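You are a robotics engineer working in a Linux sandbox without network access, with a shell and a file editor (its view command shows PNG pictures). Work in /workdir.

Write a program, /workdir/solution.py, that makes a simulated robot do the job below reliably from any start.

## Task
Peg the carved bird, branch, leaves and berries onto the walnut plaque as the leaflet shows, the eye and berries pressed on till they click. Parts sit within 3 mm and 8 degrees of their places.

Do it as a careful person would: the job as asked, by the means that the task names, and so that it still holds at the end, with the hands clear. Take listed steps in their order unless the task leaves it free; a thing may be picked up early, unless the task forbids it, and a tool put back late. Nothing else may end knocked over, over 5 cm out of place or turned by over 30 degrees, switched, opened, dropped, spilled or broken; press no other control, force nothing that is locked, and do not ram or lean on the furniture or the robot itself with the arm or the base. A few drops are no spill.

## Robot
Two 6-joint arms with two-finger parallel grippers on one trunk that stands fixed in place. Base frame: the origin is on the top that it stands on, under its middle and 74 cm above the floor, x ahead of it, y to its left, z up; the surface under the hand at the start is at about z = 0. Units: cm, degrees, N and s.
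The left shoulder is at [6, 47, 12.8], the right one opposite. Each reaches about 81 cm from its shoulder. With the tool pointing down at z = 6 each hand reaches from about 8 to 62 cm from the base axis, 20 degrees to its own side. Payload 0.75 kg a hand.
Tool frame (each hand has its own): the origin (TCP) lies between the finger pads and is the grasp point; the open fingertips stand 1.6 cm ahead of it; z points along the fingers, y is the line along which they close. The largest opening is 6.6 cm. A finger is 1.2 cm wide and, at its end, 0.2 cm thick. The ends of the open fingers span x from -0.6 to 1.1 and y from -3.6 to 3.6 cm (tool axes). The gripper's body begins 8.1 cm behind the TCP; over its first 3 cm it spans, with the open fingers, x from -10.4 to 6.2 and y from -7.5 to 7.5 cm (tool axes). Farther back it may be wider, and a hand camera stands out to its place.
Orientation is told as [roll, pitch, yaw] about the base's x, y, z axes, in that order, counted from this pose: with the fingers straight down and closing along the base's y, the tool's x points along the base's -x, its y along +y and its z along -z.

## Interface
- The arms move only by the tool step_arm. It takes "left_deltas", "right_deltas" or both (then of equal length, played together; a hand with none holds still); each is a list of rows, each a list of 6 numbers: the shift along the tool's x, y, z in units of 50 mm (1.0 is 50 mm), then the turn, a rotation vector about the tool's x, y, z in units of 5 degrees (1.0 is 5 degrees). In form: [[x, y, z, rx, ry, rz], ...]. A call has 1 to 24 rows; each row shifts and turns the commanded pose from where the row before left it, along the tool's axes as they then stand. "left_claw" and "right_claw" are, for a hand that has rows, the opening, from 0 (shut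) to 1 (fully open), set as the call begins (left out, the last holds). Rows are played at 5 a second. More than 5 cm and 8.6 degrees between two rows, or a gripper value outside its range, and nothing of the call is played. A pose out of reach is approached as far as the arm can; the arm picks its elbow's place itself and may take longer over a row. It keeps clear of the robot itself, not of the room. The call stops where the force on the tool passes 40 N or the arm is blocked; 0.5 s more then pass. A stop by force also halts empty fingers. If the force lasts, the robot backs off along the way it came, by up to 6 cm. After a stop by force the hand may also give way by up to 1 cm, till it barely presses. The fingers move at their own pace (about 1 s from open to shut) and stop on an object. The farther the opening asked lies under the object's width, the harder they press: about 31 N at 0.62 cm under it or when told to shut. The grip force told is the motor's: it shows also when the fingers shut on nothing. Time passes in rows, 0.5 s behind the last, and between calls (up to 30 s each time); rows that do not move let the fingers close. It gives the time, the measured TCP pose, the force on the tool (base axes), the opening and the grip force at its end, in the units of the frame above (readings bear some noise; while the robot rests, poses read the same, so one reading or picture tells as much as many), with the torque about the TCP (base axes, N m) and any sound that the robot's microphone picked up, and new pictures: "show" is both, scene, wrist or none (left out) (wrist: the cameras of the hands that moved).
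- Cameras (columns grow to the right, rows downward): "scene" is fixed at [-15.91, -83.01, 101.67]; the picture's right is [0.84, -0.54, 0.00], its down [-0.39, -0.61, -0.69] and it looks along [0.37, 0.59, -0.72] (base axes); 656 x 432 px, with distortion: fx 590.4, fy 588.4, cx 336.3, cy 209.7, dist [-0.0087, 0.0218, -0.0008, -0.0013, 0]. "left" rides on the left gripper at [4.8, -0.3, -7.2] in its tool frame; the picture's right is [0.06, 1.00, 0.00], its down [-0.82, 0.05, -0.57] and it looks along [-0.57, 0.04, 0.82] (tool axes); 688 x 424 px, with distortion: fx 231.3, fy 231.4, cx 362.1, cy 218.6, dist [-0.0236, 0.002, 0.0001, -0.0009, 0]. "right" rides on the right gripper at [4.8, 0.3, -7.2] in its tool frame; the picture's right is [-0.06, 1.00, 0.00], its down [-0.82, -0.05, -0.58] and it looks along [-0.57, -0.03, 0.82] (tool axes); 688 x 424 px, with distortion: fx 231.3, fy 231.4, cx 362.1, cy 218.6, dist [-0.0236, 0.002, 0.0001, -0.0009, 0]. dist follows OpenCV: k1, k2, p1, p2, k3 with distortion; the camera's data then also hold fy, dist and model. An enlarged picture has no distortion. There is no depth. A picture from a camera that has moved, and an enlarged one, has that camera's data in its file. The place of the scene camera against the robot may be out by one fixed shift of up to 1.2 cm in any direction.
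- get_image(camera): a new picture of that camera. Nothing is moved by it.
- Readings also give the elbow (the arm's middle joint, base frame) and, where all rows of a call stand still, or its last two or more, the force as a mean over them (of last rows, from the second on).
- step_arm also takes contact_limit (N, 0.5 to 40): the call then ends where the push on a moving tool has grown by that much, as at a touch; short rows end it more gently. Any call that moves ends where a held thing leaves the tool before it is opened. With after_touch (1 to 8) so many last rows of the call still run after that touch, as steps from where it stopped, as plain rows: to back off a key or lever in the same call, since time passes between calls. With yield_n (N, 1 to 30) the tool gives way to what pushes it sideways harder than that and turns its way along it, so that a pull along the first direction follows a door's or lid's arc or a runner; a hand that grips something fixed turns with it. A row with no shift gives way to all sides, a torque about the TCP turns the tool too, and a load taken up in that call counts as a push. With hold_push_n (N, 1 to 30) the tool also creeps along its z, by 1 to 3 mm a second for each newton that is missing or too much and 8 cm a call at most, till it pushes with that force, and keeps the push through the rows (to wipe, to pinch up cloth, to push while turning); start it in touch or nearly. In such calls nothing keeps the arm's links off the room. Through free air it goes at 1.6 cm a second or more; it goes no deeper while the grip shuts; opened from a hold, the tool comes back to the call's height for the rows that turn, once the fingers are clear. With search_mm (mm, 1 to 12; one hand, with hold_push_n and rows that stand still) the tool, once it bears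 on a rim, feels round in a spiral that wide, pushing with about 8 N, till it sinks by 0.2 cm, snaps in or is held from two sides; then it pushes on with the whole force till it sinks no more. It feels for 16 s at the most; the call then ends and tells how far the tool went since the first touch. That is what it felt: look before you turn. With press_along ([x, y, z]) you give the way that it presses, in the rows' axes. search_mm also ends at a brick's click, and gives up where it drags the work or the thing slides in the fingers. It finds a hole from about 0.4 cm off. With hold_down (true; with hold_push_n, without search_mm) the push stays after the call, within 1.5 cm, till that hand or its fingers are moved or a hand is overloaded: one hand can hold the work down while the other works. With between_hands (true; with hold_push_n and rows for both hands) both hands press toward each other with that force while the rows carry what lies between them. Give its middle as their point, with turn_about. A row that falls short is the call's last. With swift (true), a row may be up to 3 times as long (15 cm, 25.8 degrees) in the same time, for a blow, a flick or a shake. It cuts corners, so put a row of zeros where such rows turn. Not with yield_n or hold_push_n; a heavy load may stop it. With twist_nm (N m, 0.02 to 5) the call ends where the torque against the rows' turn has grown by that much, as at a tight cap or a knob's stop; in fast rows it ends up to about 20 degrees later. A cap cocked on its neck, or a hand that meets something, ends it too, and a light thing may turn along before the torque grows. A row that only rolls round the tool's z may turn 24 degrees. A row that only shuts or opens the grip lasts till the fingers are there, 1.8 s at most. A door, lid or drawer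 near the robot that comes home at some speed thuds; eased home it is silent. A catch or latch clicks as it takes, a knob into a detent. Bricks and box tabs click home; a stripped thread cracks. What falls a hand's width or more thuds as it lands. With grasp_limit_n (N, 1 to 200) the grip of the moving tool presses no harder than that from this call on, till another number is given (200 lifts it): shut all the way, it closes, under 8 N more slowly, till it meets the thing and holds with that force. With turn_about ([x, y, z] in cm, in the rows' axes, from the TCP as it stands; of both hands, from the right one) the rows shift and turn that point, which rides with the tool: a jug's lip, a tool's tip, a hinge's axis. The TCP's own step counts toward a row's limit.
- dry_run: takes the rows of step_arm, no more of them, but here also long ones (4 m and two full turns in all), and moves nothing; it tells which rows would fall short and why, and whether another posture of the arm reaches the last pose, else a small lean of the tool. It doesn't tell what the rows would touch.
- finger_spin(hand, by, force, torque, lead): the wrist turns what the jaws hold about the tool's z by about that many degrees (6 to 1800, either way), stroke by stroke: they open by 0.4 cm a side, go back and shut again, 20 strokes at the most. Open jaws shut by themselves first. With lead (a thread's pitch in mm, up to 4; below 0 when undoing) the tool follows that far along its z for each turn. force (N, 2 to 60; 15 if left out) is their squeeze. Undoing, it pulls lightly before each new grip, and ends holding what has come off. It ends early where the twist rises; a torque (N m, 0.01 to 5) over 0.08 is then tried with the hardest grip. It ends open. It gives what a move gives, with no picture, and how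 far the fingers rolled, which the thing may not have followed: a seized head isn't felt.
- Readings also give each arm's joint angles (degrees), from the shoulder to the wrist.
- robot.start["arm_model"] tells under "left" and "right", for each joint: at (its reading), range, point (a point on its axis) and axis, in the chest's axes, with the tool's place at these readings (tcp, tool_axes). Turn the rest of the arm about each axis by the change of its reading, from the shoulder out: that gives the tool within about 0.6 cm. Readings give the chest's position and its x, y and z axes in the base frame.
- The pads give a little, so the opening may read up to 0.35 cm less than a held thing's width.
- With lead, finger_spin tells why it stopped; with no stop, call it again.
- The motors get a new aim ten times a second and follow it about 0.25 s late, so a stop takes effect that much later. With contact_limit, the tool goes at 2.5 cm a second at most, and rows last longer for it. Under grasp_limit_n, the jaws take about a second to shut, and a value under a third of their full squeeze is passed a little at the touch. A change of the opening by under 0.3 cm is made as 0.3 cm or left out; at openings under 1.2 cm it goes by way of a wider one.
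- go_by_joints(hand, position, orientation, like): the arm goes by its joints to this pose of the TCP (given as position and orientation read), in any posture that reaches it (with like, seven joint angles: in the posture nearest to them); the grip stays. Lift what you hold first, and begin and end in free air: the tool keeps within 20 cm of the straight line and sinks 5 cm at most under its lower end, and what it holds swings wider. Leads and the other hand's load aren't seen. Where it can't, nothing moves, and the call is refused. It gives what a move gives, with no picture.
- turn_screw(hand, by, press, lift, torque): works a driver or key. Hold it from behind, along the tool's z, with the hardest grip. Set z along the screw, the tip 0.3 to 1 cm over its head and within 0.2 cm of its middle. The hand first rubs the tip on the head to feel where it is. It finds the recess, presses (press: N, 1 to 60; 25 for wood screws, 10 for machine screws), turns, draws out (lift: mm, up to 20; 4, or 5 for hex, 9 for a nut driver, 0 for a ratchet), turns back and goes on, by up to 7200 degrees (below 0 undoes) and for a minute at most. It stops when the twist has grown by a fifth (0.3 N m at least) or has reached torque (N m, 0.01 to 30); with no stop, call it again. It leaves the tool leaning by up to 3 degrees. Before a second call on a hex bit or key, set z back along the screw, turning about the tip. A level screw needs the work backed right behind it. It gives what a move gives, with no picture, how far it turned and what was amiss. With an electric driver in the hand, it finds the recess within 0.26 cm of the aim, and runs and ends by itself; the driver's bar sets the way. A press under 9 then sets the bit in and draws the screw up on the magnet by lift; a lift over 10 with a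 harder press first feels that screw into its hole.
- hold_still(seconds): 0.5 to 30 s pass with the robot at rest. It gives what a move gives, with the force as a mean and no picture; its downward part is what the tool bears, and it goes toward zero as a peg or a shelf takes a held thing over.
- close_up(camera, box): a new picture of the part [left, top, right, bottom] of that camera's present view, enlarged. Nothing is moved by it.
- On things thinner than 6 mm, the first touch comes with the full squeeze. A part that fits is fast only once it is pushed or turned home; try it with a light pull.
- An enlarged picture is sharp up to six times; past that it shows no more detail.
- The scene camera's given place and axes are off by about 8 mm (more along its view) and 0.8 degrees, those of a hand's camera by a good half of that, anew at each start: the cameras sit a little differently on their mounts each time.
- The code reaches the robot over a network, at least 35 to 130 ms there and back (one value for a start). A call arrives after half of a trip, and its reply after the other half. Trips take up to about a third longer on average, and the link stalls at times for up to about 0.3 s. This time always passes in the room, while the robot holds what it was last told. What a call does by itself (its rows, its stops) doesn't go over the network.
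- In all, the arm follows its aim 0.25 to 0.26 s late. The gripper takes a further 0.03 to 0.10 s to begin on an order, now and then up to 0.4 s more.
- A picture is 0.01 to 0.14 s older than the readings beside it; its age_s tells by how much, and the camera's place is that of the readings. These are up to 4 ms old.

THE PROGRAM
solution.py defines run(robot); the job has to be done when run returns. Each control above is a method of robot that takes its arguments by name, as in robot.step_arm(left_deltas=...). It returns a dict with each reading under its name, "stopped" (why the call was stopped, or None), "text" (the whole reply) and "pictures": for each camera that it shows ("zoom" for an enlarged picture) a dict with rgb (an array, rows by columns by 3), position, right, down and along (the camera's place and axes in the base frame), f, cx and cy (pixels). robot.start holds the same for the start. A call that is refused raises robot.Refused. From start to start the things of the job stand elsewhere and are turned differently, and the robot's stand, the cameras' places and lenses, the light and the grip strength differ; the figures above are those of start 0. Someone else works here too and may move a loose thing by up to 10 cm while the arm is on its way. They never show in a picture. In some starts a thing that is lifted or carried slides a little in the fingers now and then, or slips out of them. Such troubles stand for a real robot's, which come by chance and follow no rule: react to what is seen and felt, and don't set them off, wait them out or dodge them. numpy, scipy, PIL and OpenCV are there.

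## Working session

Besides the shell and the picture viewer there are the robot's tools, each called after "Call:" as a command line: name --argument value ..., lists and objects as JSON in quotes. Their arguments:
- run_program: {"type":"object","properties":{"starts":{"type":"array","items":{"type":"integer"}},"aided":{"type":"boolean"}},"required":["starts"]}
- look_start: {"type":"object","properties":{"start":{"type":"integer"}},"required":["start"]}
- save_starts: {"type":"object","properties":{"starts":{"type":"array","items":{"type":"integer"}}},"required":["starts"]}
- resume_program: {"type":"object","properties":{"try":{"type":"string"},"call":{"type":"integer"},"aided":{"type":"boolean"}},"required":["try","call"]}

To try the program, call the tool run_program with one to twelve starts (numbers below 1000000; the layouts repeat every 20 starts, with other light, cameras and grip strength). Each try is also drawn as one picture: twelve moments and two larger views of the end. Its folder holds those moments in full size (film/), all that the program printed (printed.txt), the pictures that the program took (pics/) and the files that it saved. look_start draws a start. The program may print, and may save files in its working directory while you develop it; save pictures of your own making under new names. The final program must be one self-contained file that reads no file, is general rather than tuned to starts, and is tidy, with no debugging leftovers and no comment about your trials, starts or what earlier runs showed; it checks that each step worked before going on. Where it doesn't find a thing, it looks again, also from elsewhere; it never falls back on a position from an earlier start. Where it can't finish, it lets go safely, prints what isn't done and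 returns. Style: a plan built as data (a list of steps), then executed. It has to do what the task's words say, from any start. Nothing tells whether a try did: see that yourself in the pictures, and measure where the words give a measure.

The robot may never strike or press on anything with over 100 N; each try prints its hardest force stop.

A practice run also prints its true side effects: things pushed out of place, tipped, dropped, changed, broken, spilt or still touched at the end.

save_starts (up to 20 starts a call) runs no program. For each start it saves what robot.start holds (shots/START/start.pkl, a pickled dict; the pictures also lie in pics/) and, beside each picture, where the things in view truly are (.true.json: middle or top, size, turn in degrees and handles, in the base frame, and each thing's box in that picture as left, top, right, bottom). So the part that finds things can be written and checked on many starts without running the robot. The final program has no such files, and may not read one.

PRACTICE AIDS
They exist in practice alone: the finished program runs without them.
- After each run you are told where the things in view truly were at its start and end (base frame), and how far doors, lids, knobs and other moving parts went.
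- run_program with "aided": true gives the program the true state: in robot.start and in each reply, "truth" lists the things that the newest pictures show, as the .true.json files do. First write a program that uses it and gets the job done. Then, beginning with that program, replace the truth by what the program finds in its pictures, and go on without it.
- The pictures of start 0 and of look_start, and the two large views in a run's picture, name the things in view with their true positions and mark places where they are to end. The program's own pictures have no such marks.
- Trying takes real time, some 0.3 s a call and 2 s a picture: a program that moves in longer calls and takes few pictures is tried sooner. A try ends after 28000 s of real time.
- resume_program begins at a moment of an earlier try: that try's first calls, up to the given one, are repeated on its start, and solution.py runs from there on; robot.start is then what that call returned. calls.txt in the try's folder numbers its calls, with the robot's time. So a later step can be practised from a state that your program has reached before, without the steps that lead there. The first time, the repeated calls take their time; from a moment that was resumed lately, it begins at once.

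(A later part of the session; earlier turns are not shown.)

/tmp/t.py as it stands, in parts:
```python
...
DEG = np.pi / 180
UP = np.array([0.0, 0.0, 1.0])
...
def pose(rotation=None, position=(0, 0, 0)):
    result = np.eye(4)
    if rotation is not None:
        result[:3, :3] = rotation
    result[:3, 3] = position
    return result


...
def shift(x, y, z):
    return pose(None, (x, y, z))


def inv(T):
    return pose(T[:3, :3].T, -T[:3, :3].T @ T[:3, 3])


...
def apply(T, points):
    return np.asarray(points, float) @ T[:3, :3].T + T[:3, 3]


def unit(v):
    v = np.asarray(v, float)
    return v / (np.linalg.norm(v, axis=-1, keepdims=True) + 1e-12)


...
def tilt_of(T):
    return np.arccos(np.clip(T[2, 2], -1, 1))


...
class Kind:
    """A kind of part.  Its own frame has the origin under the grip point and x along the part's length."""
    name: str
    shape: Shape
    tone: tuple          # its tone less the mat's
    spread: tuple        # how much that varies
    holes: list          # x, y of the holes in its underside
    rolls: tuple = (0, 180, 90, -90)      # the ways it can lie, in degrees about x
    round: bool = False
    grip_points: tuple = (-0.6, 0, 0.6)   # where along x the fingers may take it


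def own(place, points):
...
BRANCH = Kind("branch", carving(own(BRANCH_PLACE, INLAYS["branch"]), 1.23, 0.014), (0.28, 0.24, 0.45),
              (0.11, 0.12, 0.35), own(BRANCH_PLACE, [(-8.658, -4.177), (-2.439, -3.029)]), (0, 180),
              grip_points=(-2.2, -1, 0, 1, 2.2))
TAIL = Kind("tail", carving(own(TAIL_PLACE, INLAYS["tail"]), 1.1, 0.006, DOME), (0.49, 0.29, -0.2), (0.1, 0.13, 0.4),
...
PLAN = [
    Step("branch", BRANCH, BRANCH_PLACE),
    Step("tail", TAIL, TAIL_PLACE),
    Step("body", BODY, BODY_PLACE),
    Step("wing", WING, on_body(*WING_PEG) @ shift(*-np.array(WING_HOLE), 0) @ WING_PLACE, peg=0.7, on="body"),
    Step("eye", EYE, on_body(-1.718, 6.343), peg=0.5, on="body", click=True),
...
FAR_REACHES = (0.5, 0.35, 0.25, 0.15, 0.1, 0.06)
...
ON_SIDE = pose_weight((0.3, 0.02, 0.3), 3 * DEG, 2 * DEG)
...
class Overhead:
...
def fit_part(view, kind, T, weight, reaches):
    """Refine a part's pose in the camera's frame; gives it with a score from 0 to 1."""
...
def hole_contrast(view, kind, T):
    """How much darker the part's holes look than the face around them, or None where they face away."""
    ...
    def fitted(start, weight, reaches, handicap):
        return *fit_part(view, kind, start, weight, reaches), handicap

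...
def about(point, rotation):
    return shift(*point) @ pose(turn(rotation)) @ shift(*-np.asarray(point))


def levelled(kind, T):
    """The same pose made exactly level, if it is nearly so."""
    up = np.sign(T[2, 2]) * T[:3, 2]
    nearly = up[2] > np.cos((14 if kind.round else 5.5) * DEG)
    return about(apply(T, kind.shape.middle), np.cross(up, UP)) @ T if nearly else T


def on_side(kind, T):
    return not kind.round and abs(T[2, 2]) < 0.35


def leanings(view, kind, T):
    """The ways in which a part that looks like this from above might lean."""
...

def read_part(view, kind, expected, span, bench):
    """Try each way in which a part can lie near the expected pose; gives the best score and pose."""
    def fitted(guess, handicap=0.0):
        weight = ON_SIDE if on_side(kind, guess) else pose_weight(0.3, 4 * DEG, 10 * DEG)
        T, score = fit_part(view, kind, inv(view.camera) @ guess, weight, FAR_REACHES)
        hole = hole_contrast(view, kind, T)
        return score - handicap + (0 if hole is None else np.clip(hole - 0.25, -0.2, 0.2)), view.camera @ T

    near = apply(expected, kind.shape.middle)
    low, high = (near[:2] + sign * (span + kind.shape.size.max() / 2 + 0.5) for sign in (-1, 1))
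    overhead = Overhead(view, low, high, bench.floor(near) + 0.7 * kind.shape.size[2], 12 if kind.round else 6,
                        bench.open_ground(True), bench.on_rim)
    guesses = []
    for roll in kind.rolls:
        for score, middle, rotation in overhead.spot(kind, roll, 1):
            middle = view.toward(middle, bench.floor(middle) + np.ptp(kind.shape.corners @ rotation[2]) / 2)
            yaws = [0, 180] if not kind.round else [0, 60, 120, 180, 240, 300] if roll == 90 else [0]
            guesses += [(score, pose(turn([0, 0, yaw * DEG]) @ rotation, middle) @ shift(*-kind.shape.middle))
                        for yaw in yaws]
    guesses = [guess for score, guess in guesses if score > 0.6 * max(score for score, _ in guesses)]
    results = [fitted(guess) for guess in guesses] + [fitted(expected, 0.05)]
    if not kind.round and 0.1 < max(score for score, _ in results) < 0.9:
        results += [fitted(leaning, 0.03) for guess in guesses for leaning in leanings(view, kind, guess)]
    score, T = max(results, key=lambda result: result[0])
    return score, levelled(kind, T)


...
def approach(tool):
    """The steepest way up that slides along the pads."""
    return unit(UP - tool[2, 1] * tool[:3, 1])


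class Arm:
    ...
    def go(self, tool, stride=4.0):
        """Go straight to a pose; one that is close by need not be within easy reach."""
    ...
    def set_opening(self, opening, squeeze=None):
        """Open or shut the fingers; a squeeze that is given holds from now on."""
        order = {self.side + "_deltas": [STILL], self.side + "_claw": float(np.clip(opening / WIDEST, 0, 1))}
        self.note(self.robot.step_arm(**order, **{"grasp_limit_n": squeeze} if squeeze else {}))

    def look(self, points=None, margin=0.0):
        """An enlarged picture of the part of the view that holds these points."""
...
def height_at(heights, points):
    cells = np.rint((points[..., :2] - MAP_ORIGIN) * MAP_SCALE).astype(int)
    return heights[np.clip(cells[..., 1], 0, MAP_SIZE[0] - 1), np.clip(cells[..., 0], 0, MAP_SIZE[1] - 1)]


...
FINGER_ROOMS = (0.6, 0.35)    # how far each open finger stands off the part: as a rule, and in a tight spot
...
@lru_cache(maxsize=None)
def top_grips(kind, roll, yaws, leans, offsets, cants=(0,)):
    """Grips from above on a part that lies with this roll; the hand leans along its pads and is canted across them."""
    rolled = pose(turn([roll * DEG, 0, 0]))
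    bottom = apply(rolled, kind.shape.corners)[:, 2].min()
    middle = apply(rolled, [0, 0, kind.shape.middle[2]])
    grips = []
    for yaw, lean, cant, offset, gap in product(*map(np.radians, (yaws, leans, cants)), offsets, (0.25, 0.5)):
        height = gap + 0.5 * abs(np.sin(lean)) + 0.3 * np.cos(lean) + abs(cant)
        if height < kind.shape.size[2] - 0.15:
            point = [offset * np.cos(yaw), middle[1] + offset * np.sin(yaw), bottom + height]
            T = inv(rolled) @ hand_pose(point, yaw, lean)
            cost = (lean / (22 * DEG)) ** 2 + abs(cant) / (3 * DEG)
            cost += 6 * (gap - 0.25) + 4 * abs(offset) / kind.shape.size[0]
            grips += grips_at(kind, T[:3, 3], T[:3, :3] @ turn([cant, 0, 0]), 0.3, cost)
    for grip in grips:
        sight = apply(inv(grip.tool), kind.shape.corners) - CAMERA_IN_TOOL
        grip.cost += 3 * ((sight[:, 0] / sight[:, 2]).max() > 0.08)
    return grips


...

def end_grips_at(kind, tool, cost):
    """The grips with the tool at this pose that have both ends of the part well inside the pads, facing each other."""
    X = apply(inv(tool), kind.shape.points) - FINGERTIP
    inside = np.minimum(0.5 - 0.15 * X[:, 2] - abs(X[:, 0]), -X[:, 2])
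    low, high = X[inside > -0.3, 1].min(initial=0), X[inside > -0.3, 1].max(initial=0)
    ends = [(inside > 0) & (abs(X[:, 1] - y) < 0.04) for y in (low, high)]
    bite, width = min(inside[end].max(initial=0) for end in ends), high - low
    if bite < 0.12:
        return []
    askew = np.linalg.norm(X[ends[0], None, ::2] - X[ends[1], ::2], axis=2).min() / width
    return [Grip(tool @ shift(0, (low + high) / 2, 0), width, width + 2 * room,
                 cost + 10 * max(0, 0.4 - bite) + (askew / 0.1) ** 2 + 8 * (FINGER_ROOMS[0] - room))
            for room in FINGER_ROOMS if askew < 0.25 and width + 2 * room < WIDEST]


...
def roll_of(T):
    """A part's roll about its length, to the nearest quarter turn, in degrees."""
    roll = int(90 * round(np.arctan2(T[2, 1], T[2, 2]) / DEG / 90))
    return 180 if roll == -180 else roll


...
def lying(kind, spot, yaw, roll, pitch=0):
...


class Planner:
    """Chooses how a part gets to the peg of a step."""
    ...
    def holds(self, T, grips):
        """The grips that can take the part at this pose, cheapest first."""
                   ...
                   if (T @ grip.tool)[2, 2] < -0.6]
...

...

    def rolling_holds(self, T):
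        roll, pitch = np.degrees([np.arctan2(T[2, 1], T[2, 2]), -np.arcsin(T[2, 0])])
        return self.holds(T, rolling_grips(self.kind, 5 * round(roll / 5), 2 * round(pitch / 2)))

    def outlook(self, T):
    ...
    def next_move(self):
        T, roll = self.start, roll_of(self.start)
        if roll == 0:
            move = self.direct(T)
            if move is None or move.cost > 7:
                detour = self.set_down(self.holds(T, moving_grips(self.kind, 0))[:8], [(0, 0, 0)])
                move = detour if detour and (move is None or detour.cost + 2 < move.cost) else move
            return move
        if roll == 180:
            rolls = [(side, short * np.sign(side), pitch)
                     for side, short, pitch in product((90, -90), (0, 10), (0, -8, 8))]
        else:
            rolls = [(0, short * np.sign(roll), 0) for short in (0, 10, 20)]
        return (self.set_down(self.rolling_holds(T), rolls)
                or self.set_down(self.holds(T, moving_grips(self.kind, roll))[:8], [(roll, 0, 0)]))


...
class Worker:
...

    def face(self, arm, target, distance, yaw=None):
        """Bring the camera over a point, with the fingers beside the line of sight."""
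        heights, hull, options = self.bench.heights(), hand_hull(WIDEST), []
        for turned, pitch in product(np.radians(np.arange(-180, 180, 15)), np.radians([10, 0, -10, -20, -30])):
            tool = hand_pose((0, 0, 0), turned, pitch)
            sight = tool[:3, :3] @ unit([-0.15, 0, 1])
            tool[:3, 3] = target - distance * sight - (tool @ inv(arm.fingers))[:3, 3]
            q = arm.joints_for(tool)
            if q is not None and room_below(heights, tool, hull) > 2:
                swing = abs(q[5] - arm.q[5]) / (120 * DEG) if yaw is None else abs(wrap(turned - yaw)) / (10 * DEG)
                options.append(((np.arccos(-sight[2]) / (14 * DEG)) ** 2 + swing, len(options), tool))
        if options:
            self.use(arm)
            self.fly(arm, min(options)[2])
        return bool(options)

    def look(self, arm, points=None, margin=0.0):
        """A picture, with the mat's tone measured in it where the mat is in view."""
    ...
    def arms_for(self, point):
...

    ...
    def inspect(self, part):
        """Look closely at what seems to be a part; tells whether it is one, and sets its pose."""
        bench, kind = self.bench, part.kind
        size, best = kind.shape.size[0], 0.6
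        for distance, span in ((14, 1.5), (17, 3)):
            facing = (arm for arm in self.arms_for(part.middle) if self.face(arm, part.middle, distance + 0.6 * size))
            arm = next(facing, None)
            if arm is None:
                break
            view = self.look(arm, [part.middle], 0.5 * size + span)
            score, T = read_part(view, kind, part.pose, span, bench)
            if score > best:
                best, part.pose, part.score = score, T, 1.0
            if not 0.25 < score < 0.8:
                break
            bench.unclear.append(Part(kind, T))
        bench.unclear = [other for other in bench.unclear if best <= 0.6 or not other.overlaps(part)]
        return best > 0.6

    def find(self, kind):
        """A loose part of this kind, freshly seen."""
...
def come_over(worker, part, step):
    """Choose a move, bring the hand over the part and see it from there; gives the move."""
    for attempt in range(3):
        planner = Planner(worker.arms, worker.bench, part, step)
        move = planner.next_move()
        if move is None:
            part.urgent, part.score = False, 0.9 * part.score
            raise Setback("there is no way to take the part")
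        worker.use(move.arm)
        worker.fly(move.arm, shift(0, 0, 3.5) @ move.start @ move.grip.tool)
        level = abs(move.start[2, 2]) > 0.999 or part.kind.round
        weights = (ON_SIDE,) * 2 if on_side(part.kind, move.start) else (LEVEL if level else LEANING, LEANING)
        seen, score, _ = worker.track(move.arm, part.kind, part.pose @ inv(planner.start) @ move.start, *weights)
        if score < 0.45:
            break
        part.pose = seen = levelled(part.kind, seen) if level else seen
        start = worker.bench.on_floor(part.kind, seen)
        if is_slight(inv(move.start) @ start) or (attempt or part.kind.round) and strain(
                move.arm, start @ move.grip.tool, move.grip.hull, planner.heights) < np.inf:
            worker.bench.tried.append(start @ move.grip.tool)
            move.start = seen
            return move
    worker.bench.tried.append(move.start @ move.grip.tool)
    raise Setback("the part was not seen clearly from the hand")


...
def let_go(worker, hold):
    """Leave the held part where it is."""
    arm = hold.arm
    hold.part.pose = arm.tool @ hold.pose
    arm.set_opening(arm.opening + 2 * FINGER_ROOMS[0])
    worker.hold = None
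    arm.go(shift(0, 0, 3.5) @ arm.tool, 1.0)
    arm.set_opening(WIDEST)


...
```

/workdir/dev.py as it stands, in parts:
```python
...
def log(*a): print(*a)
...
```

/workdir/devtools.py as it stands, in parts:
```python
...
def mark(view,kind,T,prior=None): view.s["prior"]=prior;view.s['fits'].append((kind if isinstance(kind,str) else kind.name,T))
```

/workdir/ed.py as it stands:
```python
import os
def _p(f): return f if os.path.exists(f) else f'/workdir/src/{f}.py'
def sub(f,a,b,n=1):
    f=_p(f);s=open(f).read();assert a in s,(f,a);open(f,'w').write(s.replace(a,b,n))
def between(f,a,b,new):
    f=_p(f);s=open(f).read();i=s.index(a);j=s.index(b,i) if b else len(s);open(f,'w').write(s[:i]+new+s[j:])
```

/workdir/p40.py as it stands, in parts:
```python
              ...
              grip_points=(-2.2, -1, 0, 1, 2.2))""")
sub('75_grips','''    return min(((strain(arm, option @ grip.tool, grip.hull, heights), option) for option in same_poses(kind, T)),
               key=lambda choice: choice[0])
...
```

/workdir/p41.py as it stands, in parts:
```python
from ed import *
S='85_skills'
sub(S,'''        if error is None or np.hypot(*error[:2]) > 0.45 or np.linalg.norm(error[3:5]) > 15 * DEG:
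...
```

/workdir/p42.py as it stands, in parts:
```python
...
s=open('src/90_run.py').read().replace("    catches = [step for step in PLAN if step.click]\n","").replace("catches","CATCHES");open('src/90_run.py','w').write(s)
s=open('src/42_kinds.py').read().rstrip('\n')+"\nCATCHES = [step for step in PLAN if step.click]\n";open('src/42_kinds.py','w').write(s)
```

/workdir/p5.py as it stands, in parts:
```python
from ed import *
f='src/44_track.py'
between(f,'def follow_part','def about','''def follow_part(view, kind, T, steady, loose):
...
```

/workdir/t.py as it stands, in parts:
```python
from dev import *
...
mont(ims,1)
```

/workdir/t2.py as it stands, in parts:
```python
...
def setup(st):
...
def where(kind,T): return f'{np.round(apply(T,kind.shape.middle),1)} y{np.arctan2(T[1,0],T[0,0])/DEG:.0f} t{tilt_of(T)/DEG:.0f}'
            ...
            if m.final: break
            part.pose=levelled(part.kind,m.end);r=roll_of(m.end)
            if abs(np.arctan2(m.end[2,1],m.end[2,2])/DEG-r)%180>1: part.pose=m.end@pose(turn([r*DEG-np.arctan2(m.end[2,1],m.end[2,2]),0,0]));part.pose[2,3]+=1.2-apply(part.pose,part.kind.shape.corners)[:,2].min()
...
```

View /workdir/pics/m.png

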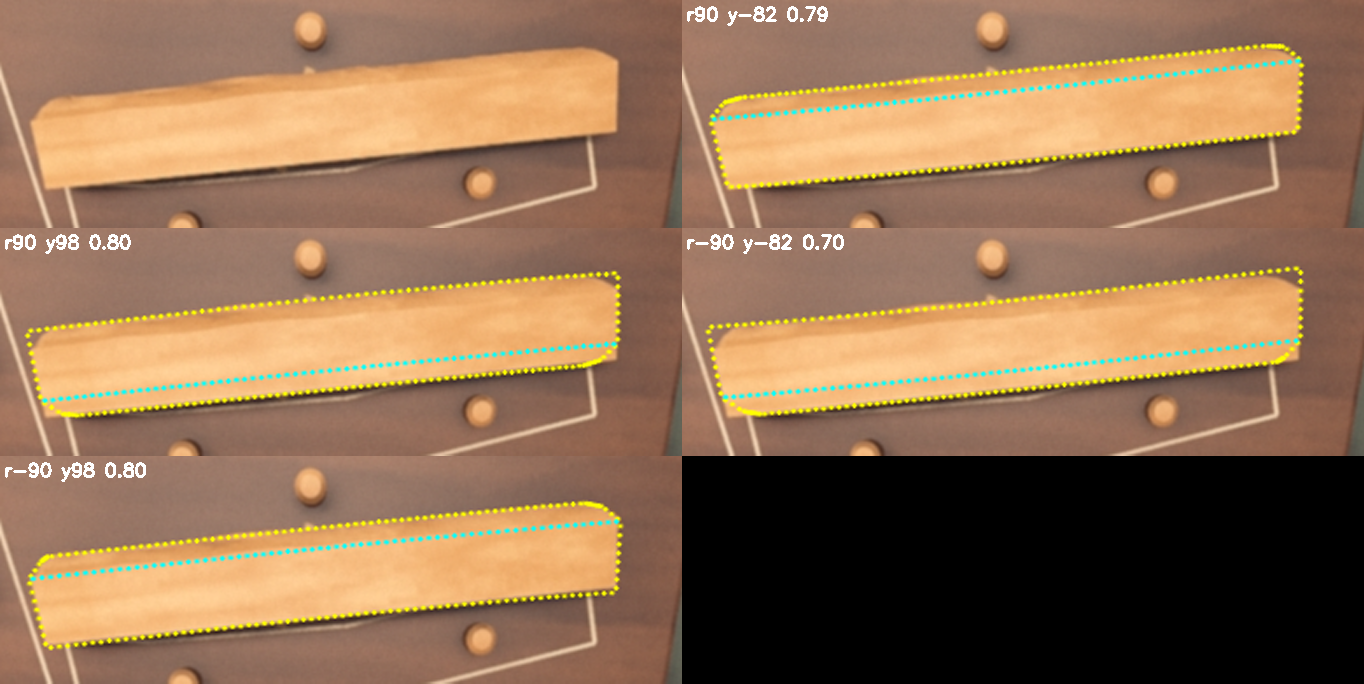

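```bash
cd /workdir && cp -r src src_bak6 && cat > p43.py <<'EOF'
from ed import *
# level where there is nothing to lean on
between('44_track','def levelled(kind, T):','def on_side(','''def is_propped(kind, T, heights):
    """Tells whether there is something by a part at this pose for it to lean on."""
    around = [(0.5, 0, 0), (-0.5, 0, 0), (0, 0.5, 0), (0, -0.5, 0)]
    return np.ptp(height_at(heights, apply(T, kind.shape.points)[:, None] + around)) > 0.1


def levelled(kind, T, heights):
    """The same pose made exactly level, if it is nearly so."""
    up = np.sign(T[2, 2]) * T[:3, 2]
    nearly = up[2] > np.cos((5.5 if not kind.round and is_propped(kind, T, heights) else 14) * DEG)
    return about(apply(T, kind.shape.middle), np.cross(up, UP)) @ T if nearly else T


''')
sub('44_track','''def read_part(view, kind, expected, span, bench):
    """Try each way in which a part can lie near the expected pose; gives the best score and pose."""
''','''def read_part(view, part, span, bench):
    """Try each way in which a part can lie near its expected pose; gives the best score and pose."""
    kind, near, heights = part.kind, part.middle, bench.heights(without=part)

''')
sub('44_track',"    near = apply(expected, kind.shape.middle)\n","")
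sub('44_track',"[fitted(expected, 0.05)]","[fitted(part.pose, 0.05)]")
sub('44_track','''        results += [fitted(leaning, 0.03) for guess in guesses for leaning in leanings(view, kind, guess)]
''','''        results += [fitted(leaning, 0.03 if on_side(kind, guess) or is_propped(kind, guess, heights) else 0.15)
                    for guess in guesses for leaning in leanings(view, kind, guess)]
''')
sub('44_track',"    return score, levelled(kind, T)","    return score, levelled(kind, T, heights)")
sub('85_skills',"levelled(part.kind, seen) if level","levelled(part.kind, seen, planner.heights) if level")
sub('80_worker',"read_part(view, kind, part.pose, span, bench)","read_part(view, part, span, bench)")
# a bar on its side
sub('42_kinds',"""(-2.439, -3.029)]), (0, 180),
              grip_points=(-2.2, -1, 0, 1, 2.2))""","""(-2.439, -3.029)]),
              grip_points=(-2.2, -1, 0, 1, 2.2), bar=True)""")
sub('42_kinds',"may take it\n","may take it\n    bar: bool = False    # too long to be taken by its ends, but slim enough to be tipped over\n")
sub('80_worker','''    def face(self, arm, target, distance, yaw=None):
        """Bring the camera over a point, with the fingers beside the line of sight."""''','''    def face(self, arm, target, distance, yaw=None, way=-UP):
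        """Bring the camera over a point, looking about this way, with the fingers beside the line of sight."""''')
sub('80_worker',"(np.arccos(-sight[2]) / (14 * DEG))","(np.arccos(sight @ way) / (14 * DEG))")
sub('80_worker','''        return best > 0.6

''','''        if best > 0.6 and kind.bar and on_side(kind, part.pose):
            return self.see_holes(part)
        return best > 0.6

    def see_holes(self, part):
        """Look slantwise at each face of a bar that lies on its side; tells whether one has holes, and sets its pose."""
        kind, middle = part.kind, part.middle
        for T in (part.pose, about(middle, np.pi * UP) @ part.pose):
            way = unit(0.7 * T[:3, 2] - UP)
            arm = next((arm for arm in self.arms_for(middle) if self.face(arm, middle, 18, way=way)), None)
            if arm is None:
                continue
            view = self.look(arm, [middle], 0.5 * kind.shape.size[0] + 1)
            guesses = [about(middle, pitch * DEG * T[:3, 2]) @ T for pitch in (-3, 0, 3, 177, 180, 183)]
            fits = [fit_part(view, kind, inv(view.camera) @ guess, ON_SIDE, FAR_REACHES) for guess in guesses]
            seen, score = max(fits, key=lambda fit: fit[1])
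            log('holes?', np.array([fit[1] for fit in fits]), hole_contrast(view, kind, seen), where(kind, view.camera @ seen))  #DEV
            mark(view, kind, seen)  #DEV
            if score > 0.45 and (hole_contrast(view, kind, seen) or 0) > 0.2:
                part.pose = view.camera @ seen
                return True
        return False

''')
G='75_grips'
sub(G,"def top_grips(kind, roll, yaws, leans, offsets, cants=(0,)):","def top_grips(kind, roll, yaws, leans, offsets, cants=(0,), gaps=(0.25, 0.5)):")
sub(G,"offsets, (0.25, 0.5)):","offsets, gaps):")
sub(G,'''def end_grips_at(''','''def tipping_grips(kind, roll):
    """Grips on the upper half of a bar, from which it can be set down on its edge to topple over."""
    return top_grips(kind, roll, (0, 180), (-20, 0, 20), kind.grip_points, gaps=(0.9, 1.0))


def end_grips_at(''')
sub(G,'''    def rolling_holds(self, T):
''','''    def rolling_holds(self, T):
        if self.kind.bar:
            return self.holds(T, tipping_grips(self.kind, roll_of(T)))
''')
sub(G,'''        if roll == 180:
            rolls = [(side, short * np.sign(side), pitch)''','''        if self.kind.bar:
            rolls = [(end, short * np.sign(end or roll), 0)
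                     for end, short in product((90, -90) if roll == 180 else (0,), (40, 45))]
        elif roll == 180:
            rolls = [(side, short * np.sign(side), pitch)''')
sub('85_skills','''    arm.set_opening(arm.opening + 2 * FINGER_ROOMS[0])
    worker.hold = None
    arm.go(shift(0, 0, 3.5) @ arm.tool, 1.0)
''','''    arm.set_opening(arm.opening + 2 * FINGER_ROOMS[0])
    worker.hold = None
    arm.go(shift(*3.5 * approach(arm.tool)) @ arm.tool, 1.0)
''')
EOF
python p43.py && python tidy.py /tmp/t.py && cat > t8.py <<'EOF'
from t2 import *
arms,b=setup(72);part=[p for p in b.loose if p.kind is BRANCH][0]
for spot,yaw,roll in (((27.4,5.3,3.0),-82,90),((27.4,5.3,3.0),98,-90),((44,-19,1.2),-82,90),((44,-19,1.2),-82,-90),((47,3,1.2),90,180),((16,0,0),90,90),((47,3,1.2),90,90),((47,3,1.2),90,-90)):
    T=lying(BRANCH,np.array(spot),yaw,roll);part.pose=shift(*np.r_[spot[:2],0]-np.r_[apply(T,BRANCH.shape.middle)[:2],0])@T;t0=time.time()
    m=Planner(arms,b,part,PLAN[0]).next_move()
    print(spot,yaw,roll,m and (round(m.cost,1),m.arm.side,where(BRANCH,m.end),round(m.grip.width,2),round(m.grip.opening,2),round(180-tilt_of(m.end@m.grip.tool)/DEG)),f'{time.time()-t0:.0f}s')
EOF
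sed -i 's/levelled(part.kind,m.end)/levelled(part.kind,m.end,b.heights(part))/' t2.py; python t8.py
```

```text
long 1664 121 """Look slantwise at each face of a bar that lies on its sid
undefined set()
unused set()
unused attrs set()
2113 lines
(27.4, 5.3, 3.0) -82 90 (np.float64(24.9), 'left', '[37.5 25.1  2.5] y60 t40', np.float64(1.48), np.float64(2.18), 50) 0s
(27.4, 5.3, 3.0) 98 -90 (np.float64(24.5), 'left', '[36.6 26.2  2.5] y0 t40', np.float64(1.48), np.float64(2.18), 50) 0s
(44, -19, 1.2) -82 90 (np.float64(24.2), 'right', '[ 45.6 -18.7   2.5] y150 t40', np.float64(1.48), np.float64(2.18), 50) 0s
(44, -19, 1.2) -82 -90 (np.float64(24.6), 'right', '[ 44.3 -18.5   2.5] y-30 t40', np.float64(1.48), np.float64(2.18), 50) 0s
(47, 3, 1.2) 90 180 (np.float64(5.2), 'left', '[46.9  7.9  1.9] y90 t180', np.float64(1.73), np.float64(2.93), 15) 2s
(16, 0, 0) 90 90 (np.float64(24.3), 'left', '[37.4 26.9  2.5] y-150 t40', np.float64(1.48), np.float64(2.18), 50) 0s
(47, 3, 1.2) 90 90 (np.float64(30.8), 'left', '[47.9 15.4  2.5] y90 t40', np.float64(1.48), np.float64(2.18), 50) 0s
(47, 3, 1.2) 90 -90 (np.float64(30.8), 'left', '[44.8 17.8  2.5] y120 t40', np.float64(1.48), np.float64(2.18), 50) 0s
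```

```bash
cd /workdir && ls && ls src && wc -l src/* && cat build.sh && cat tidy.py | head -80
```

```text
__pycache__
an1.py
an2.py
an3.py
an4.py
ba1.pkl
ba1.py
ba2.py
ba3.pkl
ba3.py
ba4.py
br.pkl
br1.py
br2.py
br3.py
br4.py
br5.py
build.sh
cal.pkl
dev.py
dev_base.py
devtools.py
e1.py
e10.py
e11.py
e12.py
e2.py
e3.py
e4.py
e5.py
e6.py
e7.py
e8.py
e9.py
ed.py
ev.py
exp.py
final_v1.py
fing.py
kin.py
lg.sh
log.txt
mm.py
mont.py
o1.txt
o2.txt
p1.py
p2.py
p3.py
p4.py
p40.py
p41.py
p42.py
p43.py
p5.py
p6.py
p7.py
p8.py
pics
plot.py
prep7.py
r1.py
r2.py
r3.py
r4.py
r5.py
rg.py
runs
sh.py
shots
shp.py
shp1.pkl
shp1.py
shp2.pkl
shp2.py
shp3.py
shp4.py
solution.py
src
src_bak1
src_bak2
src_bak3
src_bak4
src_bak5
src_bak6
start0
summ.py
t.py
t1.py
t2.py
t3.py
t4.py
t5.py
t6.py
t7.py
t8.py
t_wing.py
tidy.py
vis0.py
10_geometry.py
20_plaque_data.py
30_view.py
35_fingers.py
40_shape.py
42_kinds.py
44_track.py
50_arm.py
55_servo.py
60_calibration.py
70_bench.py
75_grips.py
80_worker.py
85_skills.py
90_run.py
    94 src/10_geometry.py
    26 src/20_plaque_data.py
   184 src/30_view.py
    40 src/35_fingers.py
    90 src/40_shape.py
    74 src/42_kinds.py
   223 src/44_track.py
    74 src/50_arm.py
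   209 src/55_servo.py
    72 src/60_calibration.py
   182 src/70_bench.py
   263 src/75_grips.py
   232 src/80_worker.py
   333 src/85_skills.py
    66 src/90_run.py
  2162 total
#!/bin/bash
# build.sh [extra files] : concatenates src into solution.py
cd /workdir; cat src/*.py "$@" > solution.py
"""Builds the final solution.py from src, without the development lines, and checks it."""
import ast,glob,re,builtins,sys
text=''.join(open(f).read() for f in sorted(glob.glob('/workdir/src/*.py')))
lines=[l for l in text.split('\n') if not l.rstrip().endswith('#DEV')]
text=re.sub(r'\n{4,}','\n\n\n','\n'.join(lines)).rstrip()+'\n'
tree=ast.parse(text)
for i,l in enumerate(text.split('\n'),1):
    if len(l)>120: print('long',i,len(l),l.strip()[:60])
    if re.search(r'\b(log|mark|keep|odd|trace|where|tw)\(|TAG|VERBOSE|DEV|sys\.',re.sub(r'np\.\w+\(','',l)): print('leftover',i,l)
loads={n.id for n in ast.walk(tree) if isinstance(n,ast.Name) and isinstance(n.ctx,ast.Load)}
attrs={n.attr for n in ast.walk(tree) if isinstance(n,ast.Attribute) and isinstance(n.ctx,ast.Load)}
stores={n.id for n in ast.walk(tree) if isinstance(n,ast.Name) and isinstance(n.ctx,ast.Store)}
defs={n.name for n in ast.walk(tree) if isinstance(n,(ast.FunctionDef,ast.ClassDef))}
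args={n.arg for n in ast.walk(tree) if isinstance(n,ast.arg)}|{n.name for n in ast.walk(tree) if isinstance(n,ast.ExceptHandler) and n.name}
imps={(a.asname or a.name) for n in ast.walk(tree) if isinstance(n,(ast.Import,ast.ImportFrom)) for a in n.names}
print('undefined',loads-stores-defs-args-imps-set(dir(builtins)))
print('unused',(stores|defs|imps)-loads-attrs-{'_','run','__init__'})
print('unused attrs',{n.attr for n in ast.walk(tree) if isinstance(n,ast.Attribute) and isinstance(n.ctx,ast.Store)}-attrs)
for fn in ast.walk(tree):
    if isinstance(fn,ast.FunctionDef):
        L={n.id for n in ast.walk(fn) if isinstance(n,ast.Name) and isinstance(n.ctx,ast.Load)}
        S={n.id for n in ast.walk(fn) if isinstance(n,ast.Name) and isinstance(n.ctx,ast.Store)}|{a.arg for a in fn.args.args}
        if S-L-{'_','self'}: print('unused in',fn.name,S-L-{'_','self'})
open(sys.argv[1] if len(sys.argv)>1 else '/workdir/solution.py','w').write(text);print(text.count('\n'),'lines')
```

```bash
cd /workdir && cat src/80_worker*
```

```text
# ------------------------------------------------------------------------- moving and looking

# Where the camera looks to find the parts, for the left hand: x, y in the plaque's frame, distance and hand yaw.
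SURVEYS = [
    [(-6, 15, 25, 0)] + [(-21, y, 29, 0) for y in (18, 6.5, -4.5, -15.5)],
    [(x, y, 24, 0) for x, ys in ((-8, (-13, -1, 10, 17)), (-36, (21, 9, -3, -14))) for y in ys],
    [(x, y, 26, -60) for x, ys in ((-30, (-14, 2, 18)), (-17, (16, 0, -16)), (-4, (-12, 2, 15))) for y in ys],
]


class Worker:
    """Both arms at the bench.  One works at a time while the other rests."""

    def __init__(self, arms, bench):
        self.arms, self.bench = arms, bench
        self.busy, self.hold = None, None

    @property
    def clicks(self):
        return sum(arm.clicks for arm in self.arms)

    def use(self, arm):
        if self.busy not in (None, arm):
            self.fly(self.busy, rest_pose(self.busy))
        self.busy = arm

    def fly(self, arm, goal, load=(), without=None):
        """Go up, across and down to a pose, no higher than is needed to stay clear; load rides with the tool."""
        heights = self.bench.heights(without)
        points, needs = hand_hull(arm.opening)
        hull = np.r_[points, np.reshape(load, (-1, 3))], np.r_[needs, np.zeros(len(load))]
        end = arm.joints_for(goal)
        if end is None:
            raise Setback("a pose is out of reach")
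        routes = []
        for level, back in product((0, 8, 10.5, 14, 20, 26), (0, 5, 10, 16)):
            ends = [shift(0, 0, max(0, level - T[2, 3])) @ T for T in (arm.tool, goal)]
            inward = [shift(*back * unit([20 - T[0, 3], 30 * arm.sign - T[1, 3], 0])) @ T for T in ends]
            path = [arm.joints_for(T) for T in (ends[0], *inward, ends[1])]
            path = [arm.q if path[0] is None else path[0], *(q for q in path[1:] if q is not None), end]
            across = path[:-1] if len(path) > 2 and ends[1][2, 3] > goal[2, 3] else path
            room = min(room_below(heights, arm.tool_at(q), hull) for a, b in zip(across, across[1:])
                       for q in np.linspace(a, b, 2 + int(abs(a - b).max() / (3 * DEG))))
            routes.append((min(room, 1.5), -len(routes), path))
            if room >= 1.5:
                break
        room, _, path = max(routes)
        if room < 1.5: log('tight route', room)  #DEV
        arm.travel([q for before, q in zip([arm.q, *path], path) if abs(q - before).max() > 0.3 * DEG] or [end])

    def face(self, arm, target, distance, yaw=None, way=-UP):
        """Bring the camera over a point, looking about this way, with the fingers beside the line of sight."""
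        heights, hull, options = self.bench.heights(), hand_hull(WIDEST), []
        for turned, pitch in product(np.radians(np.arange(-180, 180, 15)), np.radians([10, 0, -10, -20, -30])):
            tool = hand_pose((0, 0, 0), turned, pitch)
            sight = tool[:3, :3] @ unit([-0.15, 0, 1])
            tool[:3, 3] = target - distance * sight - (tool @ inv(arm.fingers))[:3, 3]
            q = arm.joints_for(tool)
            if q is not None and room_below(heights, tool, hull) > 2:
                swing = abs(q[5] - arm.q[5]) / (120 * DEG) if yaw is None else abs(wrap(turned - yaw)) / (10 * DEG)
                options.append(((np.arccos(sight @ way) / (14 * DEG)) ** 2 + swing, len(options), tool))
        if options:
            self.use(arm)
            self.fly(arm, min(options)[2])
        return bool(options)

    def look(self, arm, points=None, margin=0.0):
        """A picture, with the mat's tone measured in it where the mat is in view."""
        view = arm.look(points, margin)
        height, width = view.hidden.shape
        pixels = np.stack(np.meshgrid(np.arange(4, width, 8), np.arange(4, height, 8)), -1)
        local = apply(inv(self.bench.plaque), view.ground(pixels, MAT_TOP))
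        tones = view.tones[4::8, 4::8][view.shows(pixels) & within(local, BOARD, -1) & ~within(local, PLAQUE, 1)]
        tones = tones[(abs(tones - MAT_TONE) < [0.1, 0.15, 0.8]).all(1)]
        if len(tones) > 150:
            view.mat = arm.mat = np.median(tones, 0)
        view.s['mat'] = view.mat  #DEV
        return view

    def spot_parts(self, views, kinds, on_plaque):
        """What seem to be loose parts of these kinds in these views, the likeliest first."""
        bench, found, parts = self.bench, [], []
        for view in views:
            eye = view.camera[:2, 3]
            overhead = Overhead(view, eye - 27, eye + 27, MAT_TOP + 1.1, 6, bench.open_ground(on_plaque), bench.on_rim)
            for kind in set(kinds):
                for score, middle, rotation in overhead.spot(kind, 0, kinds.count(kind) + 1):
                    middle = view.toward(middle, bench.floor(view.toward(middle, PLAQUE_TOP)) + 1.1) - 0.3 * UP
                    found.append(Part(kind, pose(rotation, middle) @ shift(*-kind.shape.middle), score))
        for part in sorted(found, key=lambda part: -part.score):
            rivals = [other for other in parts if other.kind is part.kind or other.score > 1.3 * part.score]
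            if part.score > 0.2 and not any(other.overlaps(part) for other in rivals):
                parts.append(part)
        return parts

    def wide_look(self, arm, target, distance, yaw=None):
        """The views, one or none, of the bench around this point."""
        if not self.face(arm, target, distance, yaw):
            return []
        return [self.look(arm, [target], 0.62 * distance)]

    def survey(self, sweep):
        """Look over the whole bench, and note where parts seem to lie."""
        TAG[0] = 'survey'  #DEV
        bench, views = self.bench, []
        for arm in sorted(self.arms, key=lambda arm: arm is not self.busy):
            for x, y, distance, yaw in SURVEYS[sweep]:
                target = apply(bench.plaque, [x * arm.sign, y, MAT_TOP - PLAQUE_TOP])
                views += self.wide_look(arm, target, distance, yaw * arm.sign * DEG)
        if not bench.loose and not bench.placed:
            bench.note_bystanders(views)
        bench.loose = self.spot_parts(views, [step.kind for step in PLAN if step.name not in bench.placed], sweep > 0)
        log('survey', sweep, np.round(bench.leaflet), len(bench.duster), '; '.join(f'{p.kind.name} {p.middle[0]:.0f},{p.middle[1]:.0f} {p.score:.2f}' for p in bench.loose))  #DEV

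    def arms_for(self, point):
        return sorted(self.arms, key=lambda arm: -arm.sign * point[1] - 6 * (arm is self.busy))

    def search_around(self, kind, point):
        """Look for a part that has gone from this point; what is new there is tried first."""
        TAG[0] = 'around'  #DEV
        views = next(filter(None, (self.wide_look(arm, point, 27) for arm in self.arms_for(point))), [])
        for part in self.spot_parts(views, [kind] * 3, True):
            if not any(other.kind is kind and other.overlaps(part) for other in self.bench.loose):
                part.urgent = part.score > 0.35
                self.bench.loose.append(part)
                log('around', where(kind, part.pose), part.score)  #DEV

    def inspect(self, part):
        """Look closely at what seems to be a part; tells whether it is one, and sets its pose."""
        TAG[0] = 'inspect'  #DEV
        bench, kind = self.bench, part.kind
        size, best = kind.shape.size[0], 0.6
        for distance, span in ((14, 1.5), (17, 3)):
            facing = (arm for arm in self.arms_for(part.middle) if self.face(arm, part.middle, distance + 0.6 * size))
            arm = next(facing, None)
            if arm is None:
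                break
            view = self.look(arm, [part.middle], 0.5 * size + span)
            score, T = read_part(view, part, span, bench)
            log('inspect', score, where(kind, T))  #DEV
            mark(view, kind, inv(view.camera) @ T); view.s['expected'] = part.pose  #DEV
            if score > best:
                best, part.pose, part.score = score, T, 1.0
            if not 0.25 < score < 0.8:
                break
            bench.unclear.append(Part(kind, T))
        bench.unclear = [other for other in bench.unclear if best <= 0.6 or not other.overlaps(part)]
        if best > 0.6 and kind.bar and on_side(kind, part.pose):
            return self.see_holes(part)
        return best > 0.6

    def see_holes(self, part):
        """Look slantwise at each face of a bar that lies on its side; tells whether one has holes, and sets its pose."""
        kind, middle = part.kind, part.middle
        for T in (part.pose, about(middle, np.pi * UP) @ part.pose):
            way = unit(0.7 * T[:3, 2] - UP)
            arm = next((arm for arm in self.arms_for(middle) if self.face(arm, middle, 18, way=way)), None)
            if arm is None:
                continue
            view = self.look(arm, [middle], 0.5 * kind.shape.size[0] + 1)
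            guesses = [about(middle, pitch * DEG * T[:3, 2]) @ T for pitch in (-3, 0, 3, 177, 180, 183)]
            fits = [fit_part(view, kind, inv(view.camera) @ guess, ON_SIDE, FAR_REACHES) for guess in guesses]
            seen, score = max(fits, key=lambda fit: fit[1])
            log('holes?', np.array([fit[1] for fit in fits]), hole_contrast(view, kind, seen), where(kind, view.camera @ seen))  #DEV
            mark(view, kind, seen)  #DEV
            if score > 0.45 and (hole_contrast(view, kind, seen) or 0) > 0.2:
                part.pose = view.camera @ seen
                return True
        return False

    def find(self, kind):
        """A loose part of this kind, freshly seen."""
        for sweep, least in ((None, 0.35), (0, 0.3), (1, 0.2), (2, 0.2)):
            if sweep is not None:
                self.survey(sweep)
            for _ in range(5):
                candidates = [part for part in self.bench.loose if part.kind is kind and part.score > least]
                if not candidates:
                    break
                part = max(candidates, key=lambda part: (part.urgent, part.score))
                if self.inspect(part):
                    return part
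                self.bench.loose.remove(part)
                if sweep is None and part.score > 0.6:
                    self.search_around(kind, part.middle)
        raise Failure(f"no loose {kind.name} was found")

    def track(self, arm, kind, T, steady, loose, covered=()):
        """See a part anew that should be at about this pose; gives its pose, a score and the view."""
        view = self.look(arm, apply(T, kind.shape.corners), 0.6)
        for other in covered:
            view.hidden |= grown(other.kind.shape.mask(view, inv(view.camera) @ other.pose), 3)
        seen, score = follow_part(view, kind, inv(view.camera) @ T, steady, loose)
        mark(view, kind, seen, inv(view.camera) @ T)  #DEV
        log('track', kind.name, score, tw(inv(T) @ view.camera @ seen))  #DEV
        return view.camera @ seen, score, view

    def locate_plaque(self, arm, hold=None):
        """The plaque's pose as this arm sees it from where it stands."""
        bench, view = self.bench, self.look(arm)
        if hold:
            view.hidden |= grown(hold.kind.shape.mask(view, arm.fingers @ hold.pose), 4)
        T, share = fit_assembly(view, inv(view.camera) @ bench.plaque, bench.placed)
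        mark(view, 'plaque', T)  #DEV
        log('plaque', share, tw(inv(bench.plaque) @ view.camera @ T))  #DEV
        bench.plaque_lost = share < 0.4
        if bench.plaque_lost:
            raise Setback("the plaque was not seen")
        plaque = view.camera @ T
        if np.linalg.norm(plaque[:2, 3] - bench.plaque[:2, 3]) > 0.2:
            bench.plaque = flat_pose(*plaque[:2, 3], PLAQUE_TOP, yaw_of(plaque))
        return plaque

    def find_plaque(self):
        """Find the plaque anew from well above, in case the board has moved."""
        TAG[0] = 'replaque'  #DEV
        bench = self.bench
        for arm, distance in product(self.arms_for(bench.plaque[:3, 3]), (22, 28)):
            if self.face(arm, bench.plaque[:3, 3], distance):
                view = self.look(arm)
                yaws = yaw_of(bench.plaque) + np.radians(np.arange(-30, 31, 2))
                _, rough = search_plaque(view, bench.plaque[:2, 3], 26, yaws)
                for guess in (bench.plaque, flat_pose(*view.toward(rough[:3, 3], PLAQUE_TOP), yaw_of(rough))):
                    T, share = fit_assembly(view, inv(view.camera) @ guess, bench.placed)
                    log('find plaque', share, tw(inv(bench.plaque) @ view.camera @ T))  #DEV
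                    if share > 0.45:
                        T = view.camera @ T
                        bench.plaque, bench.plaque_lost = flat_pose(*T[:2, 3], PLAQUE_TOP, yaw_of(T)), False
                        return
        raise Failure("the plaque is not to be found")
```

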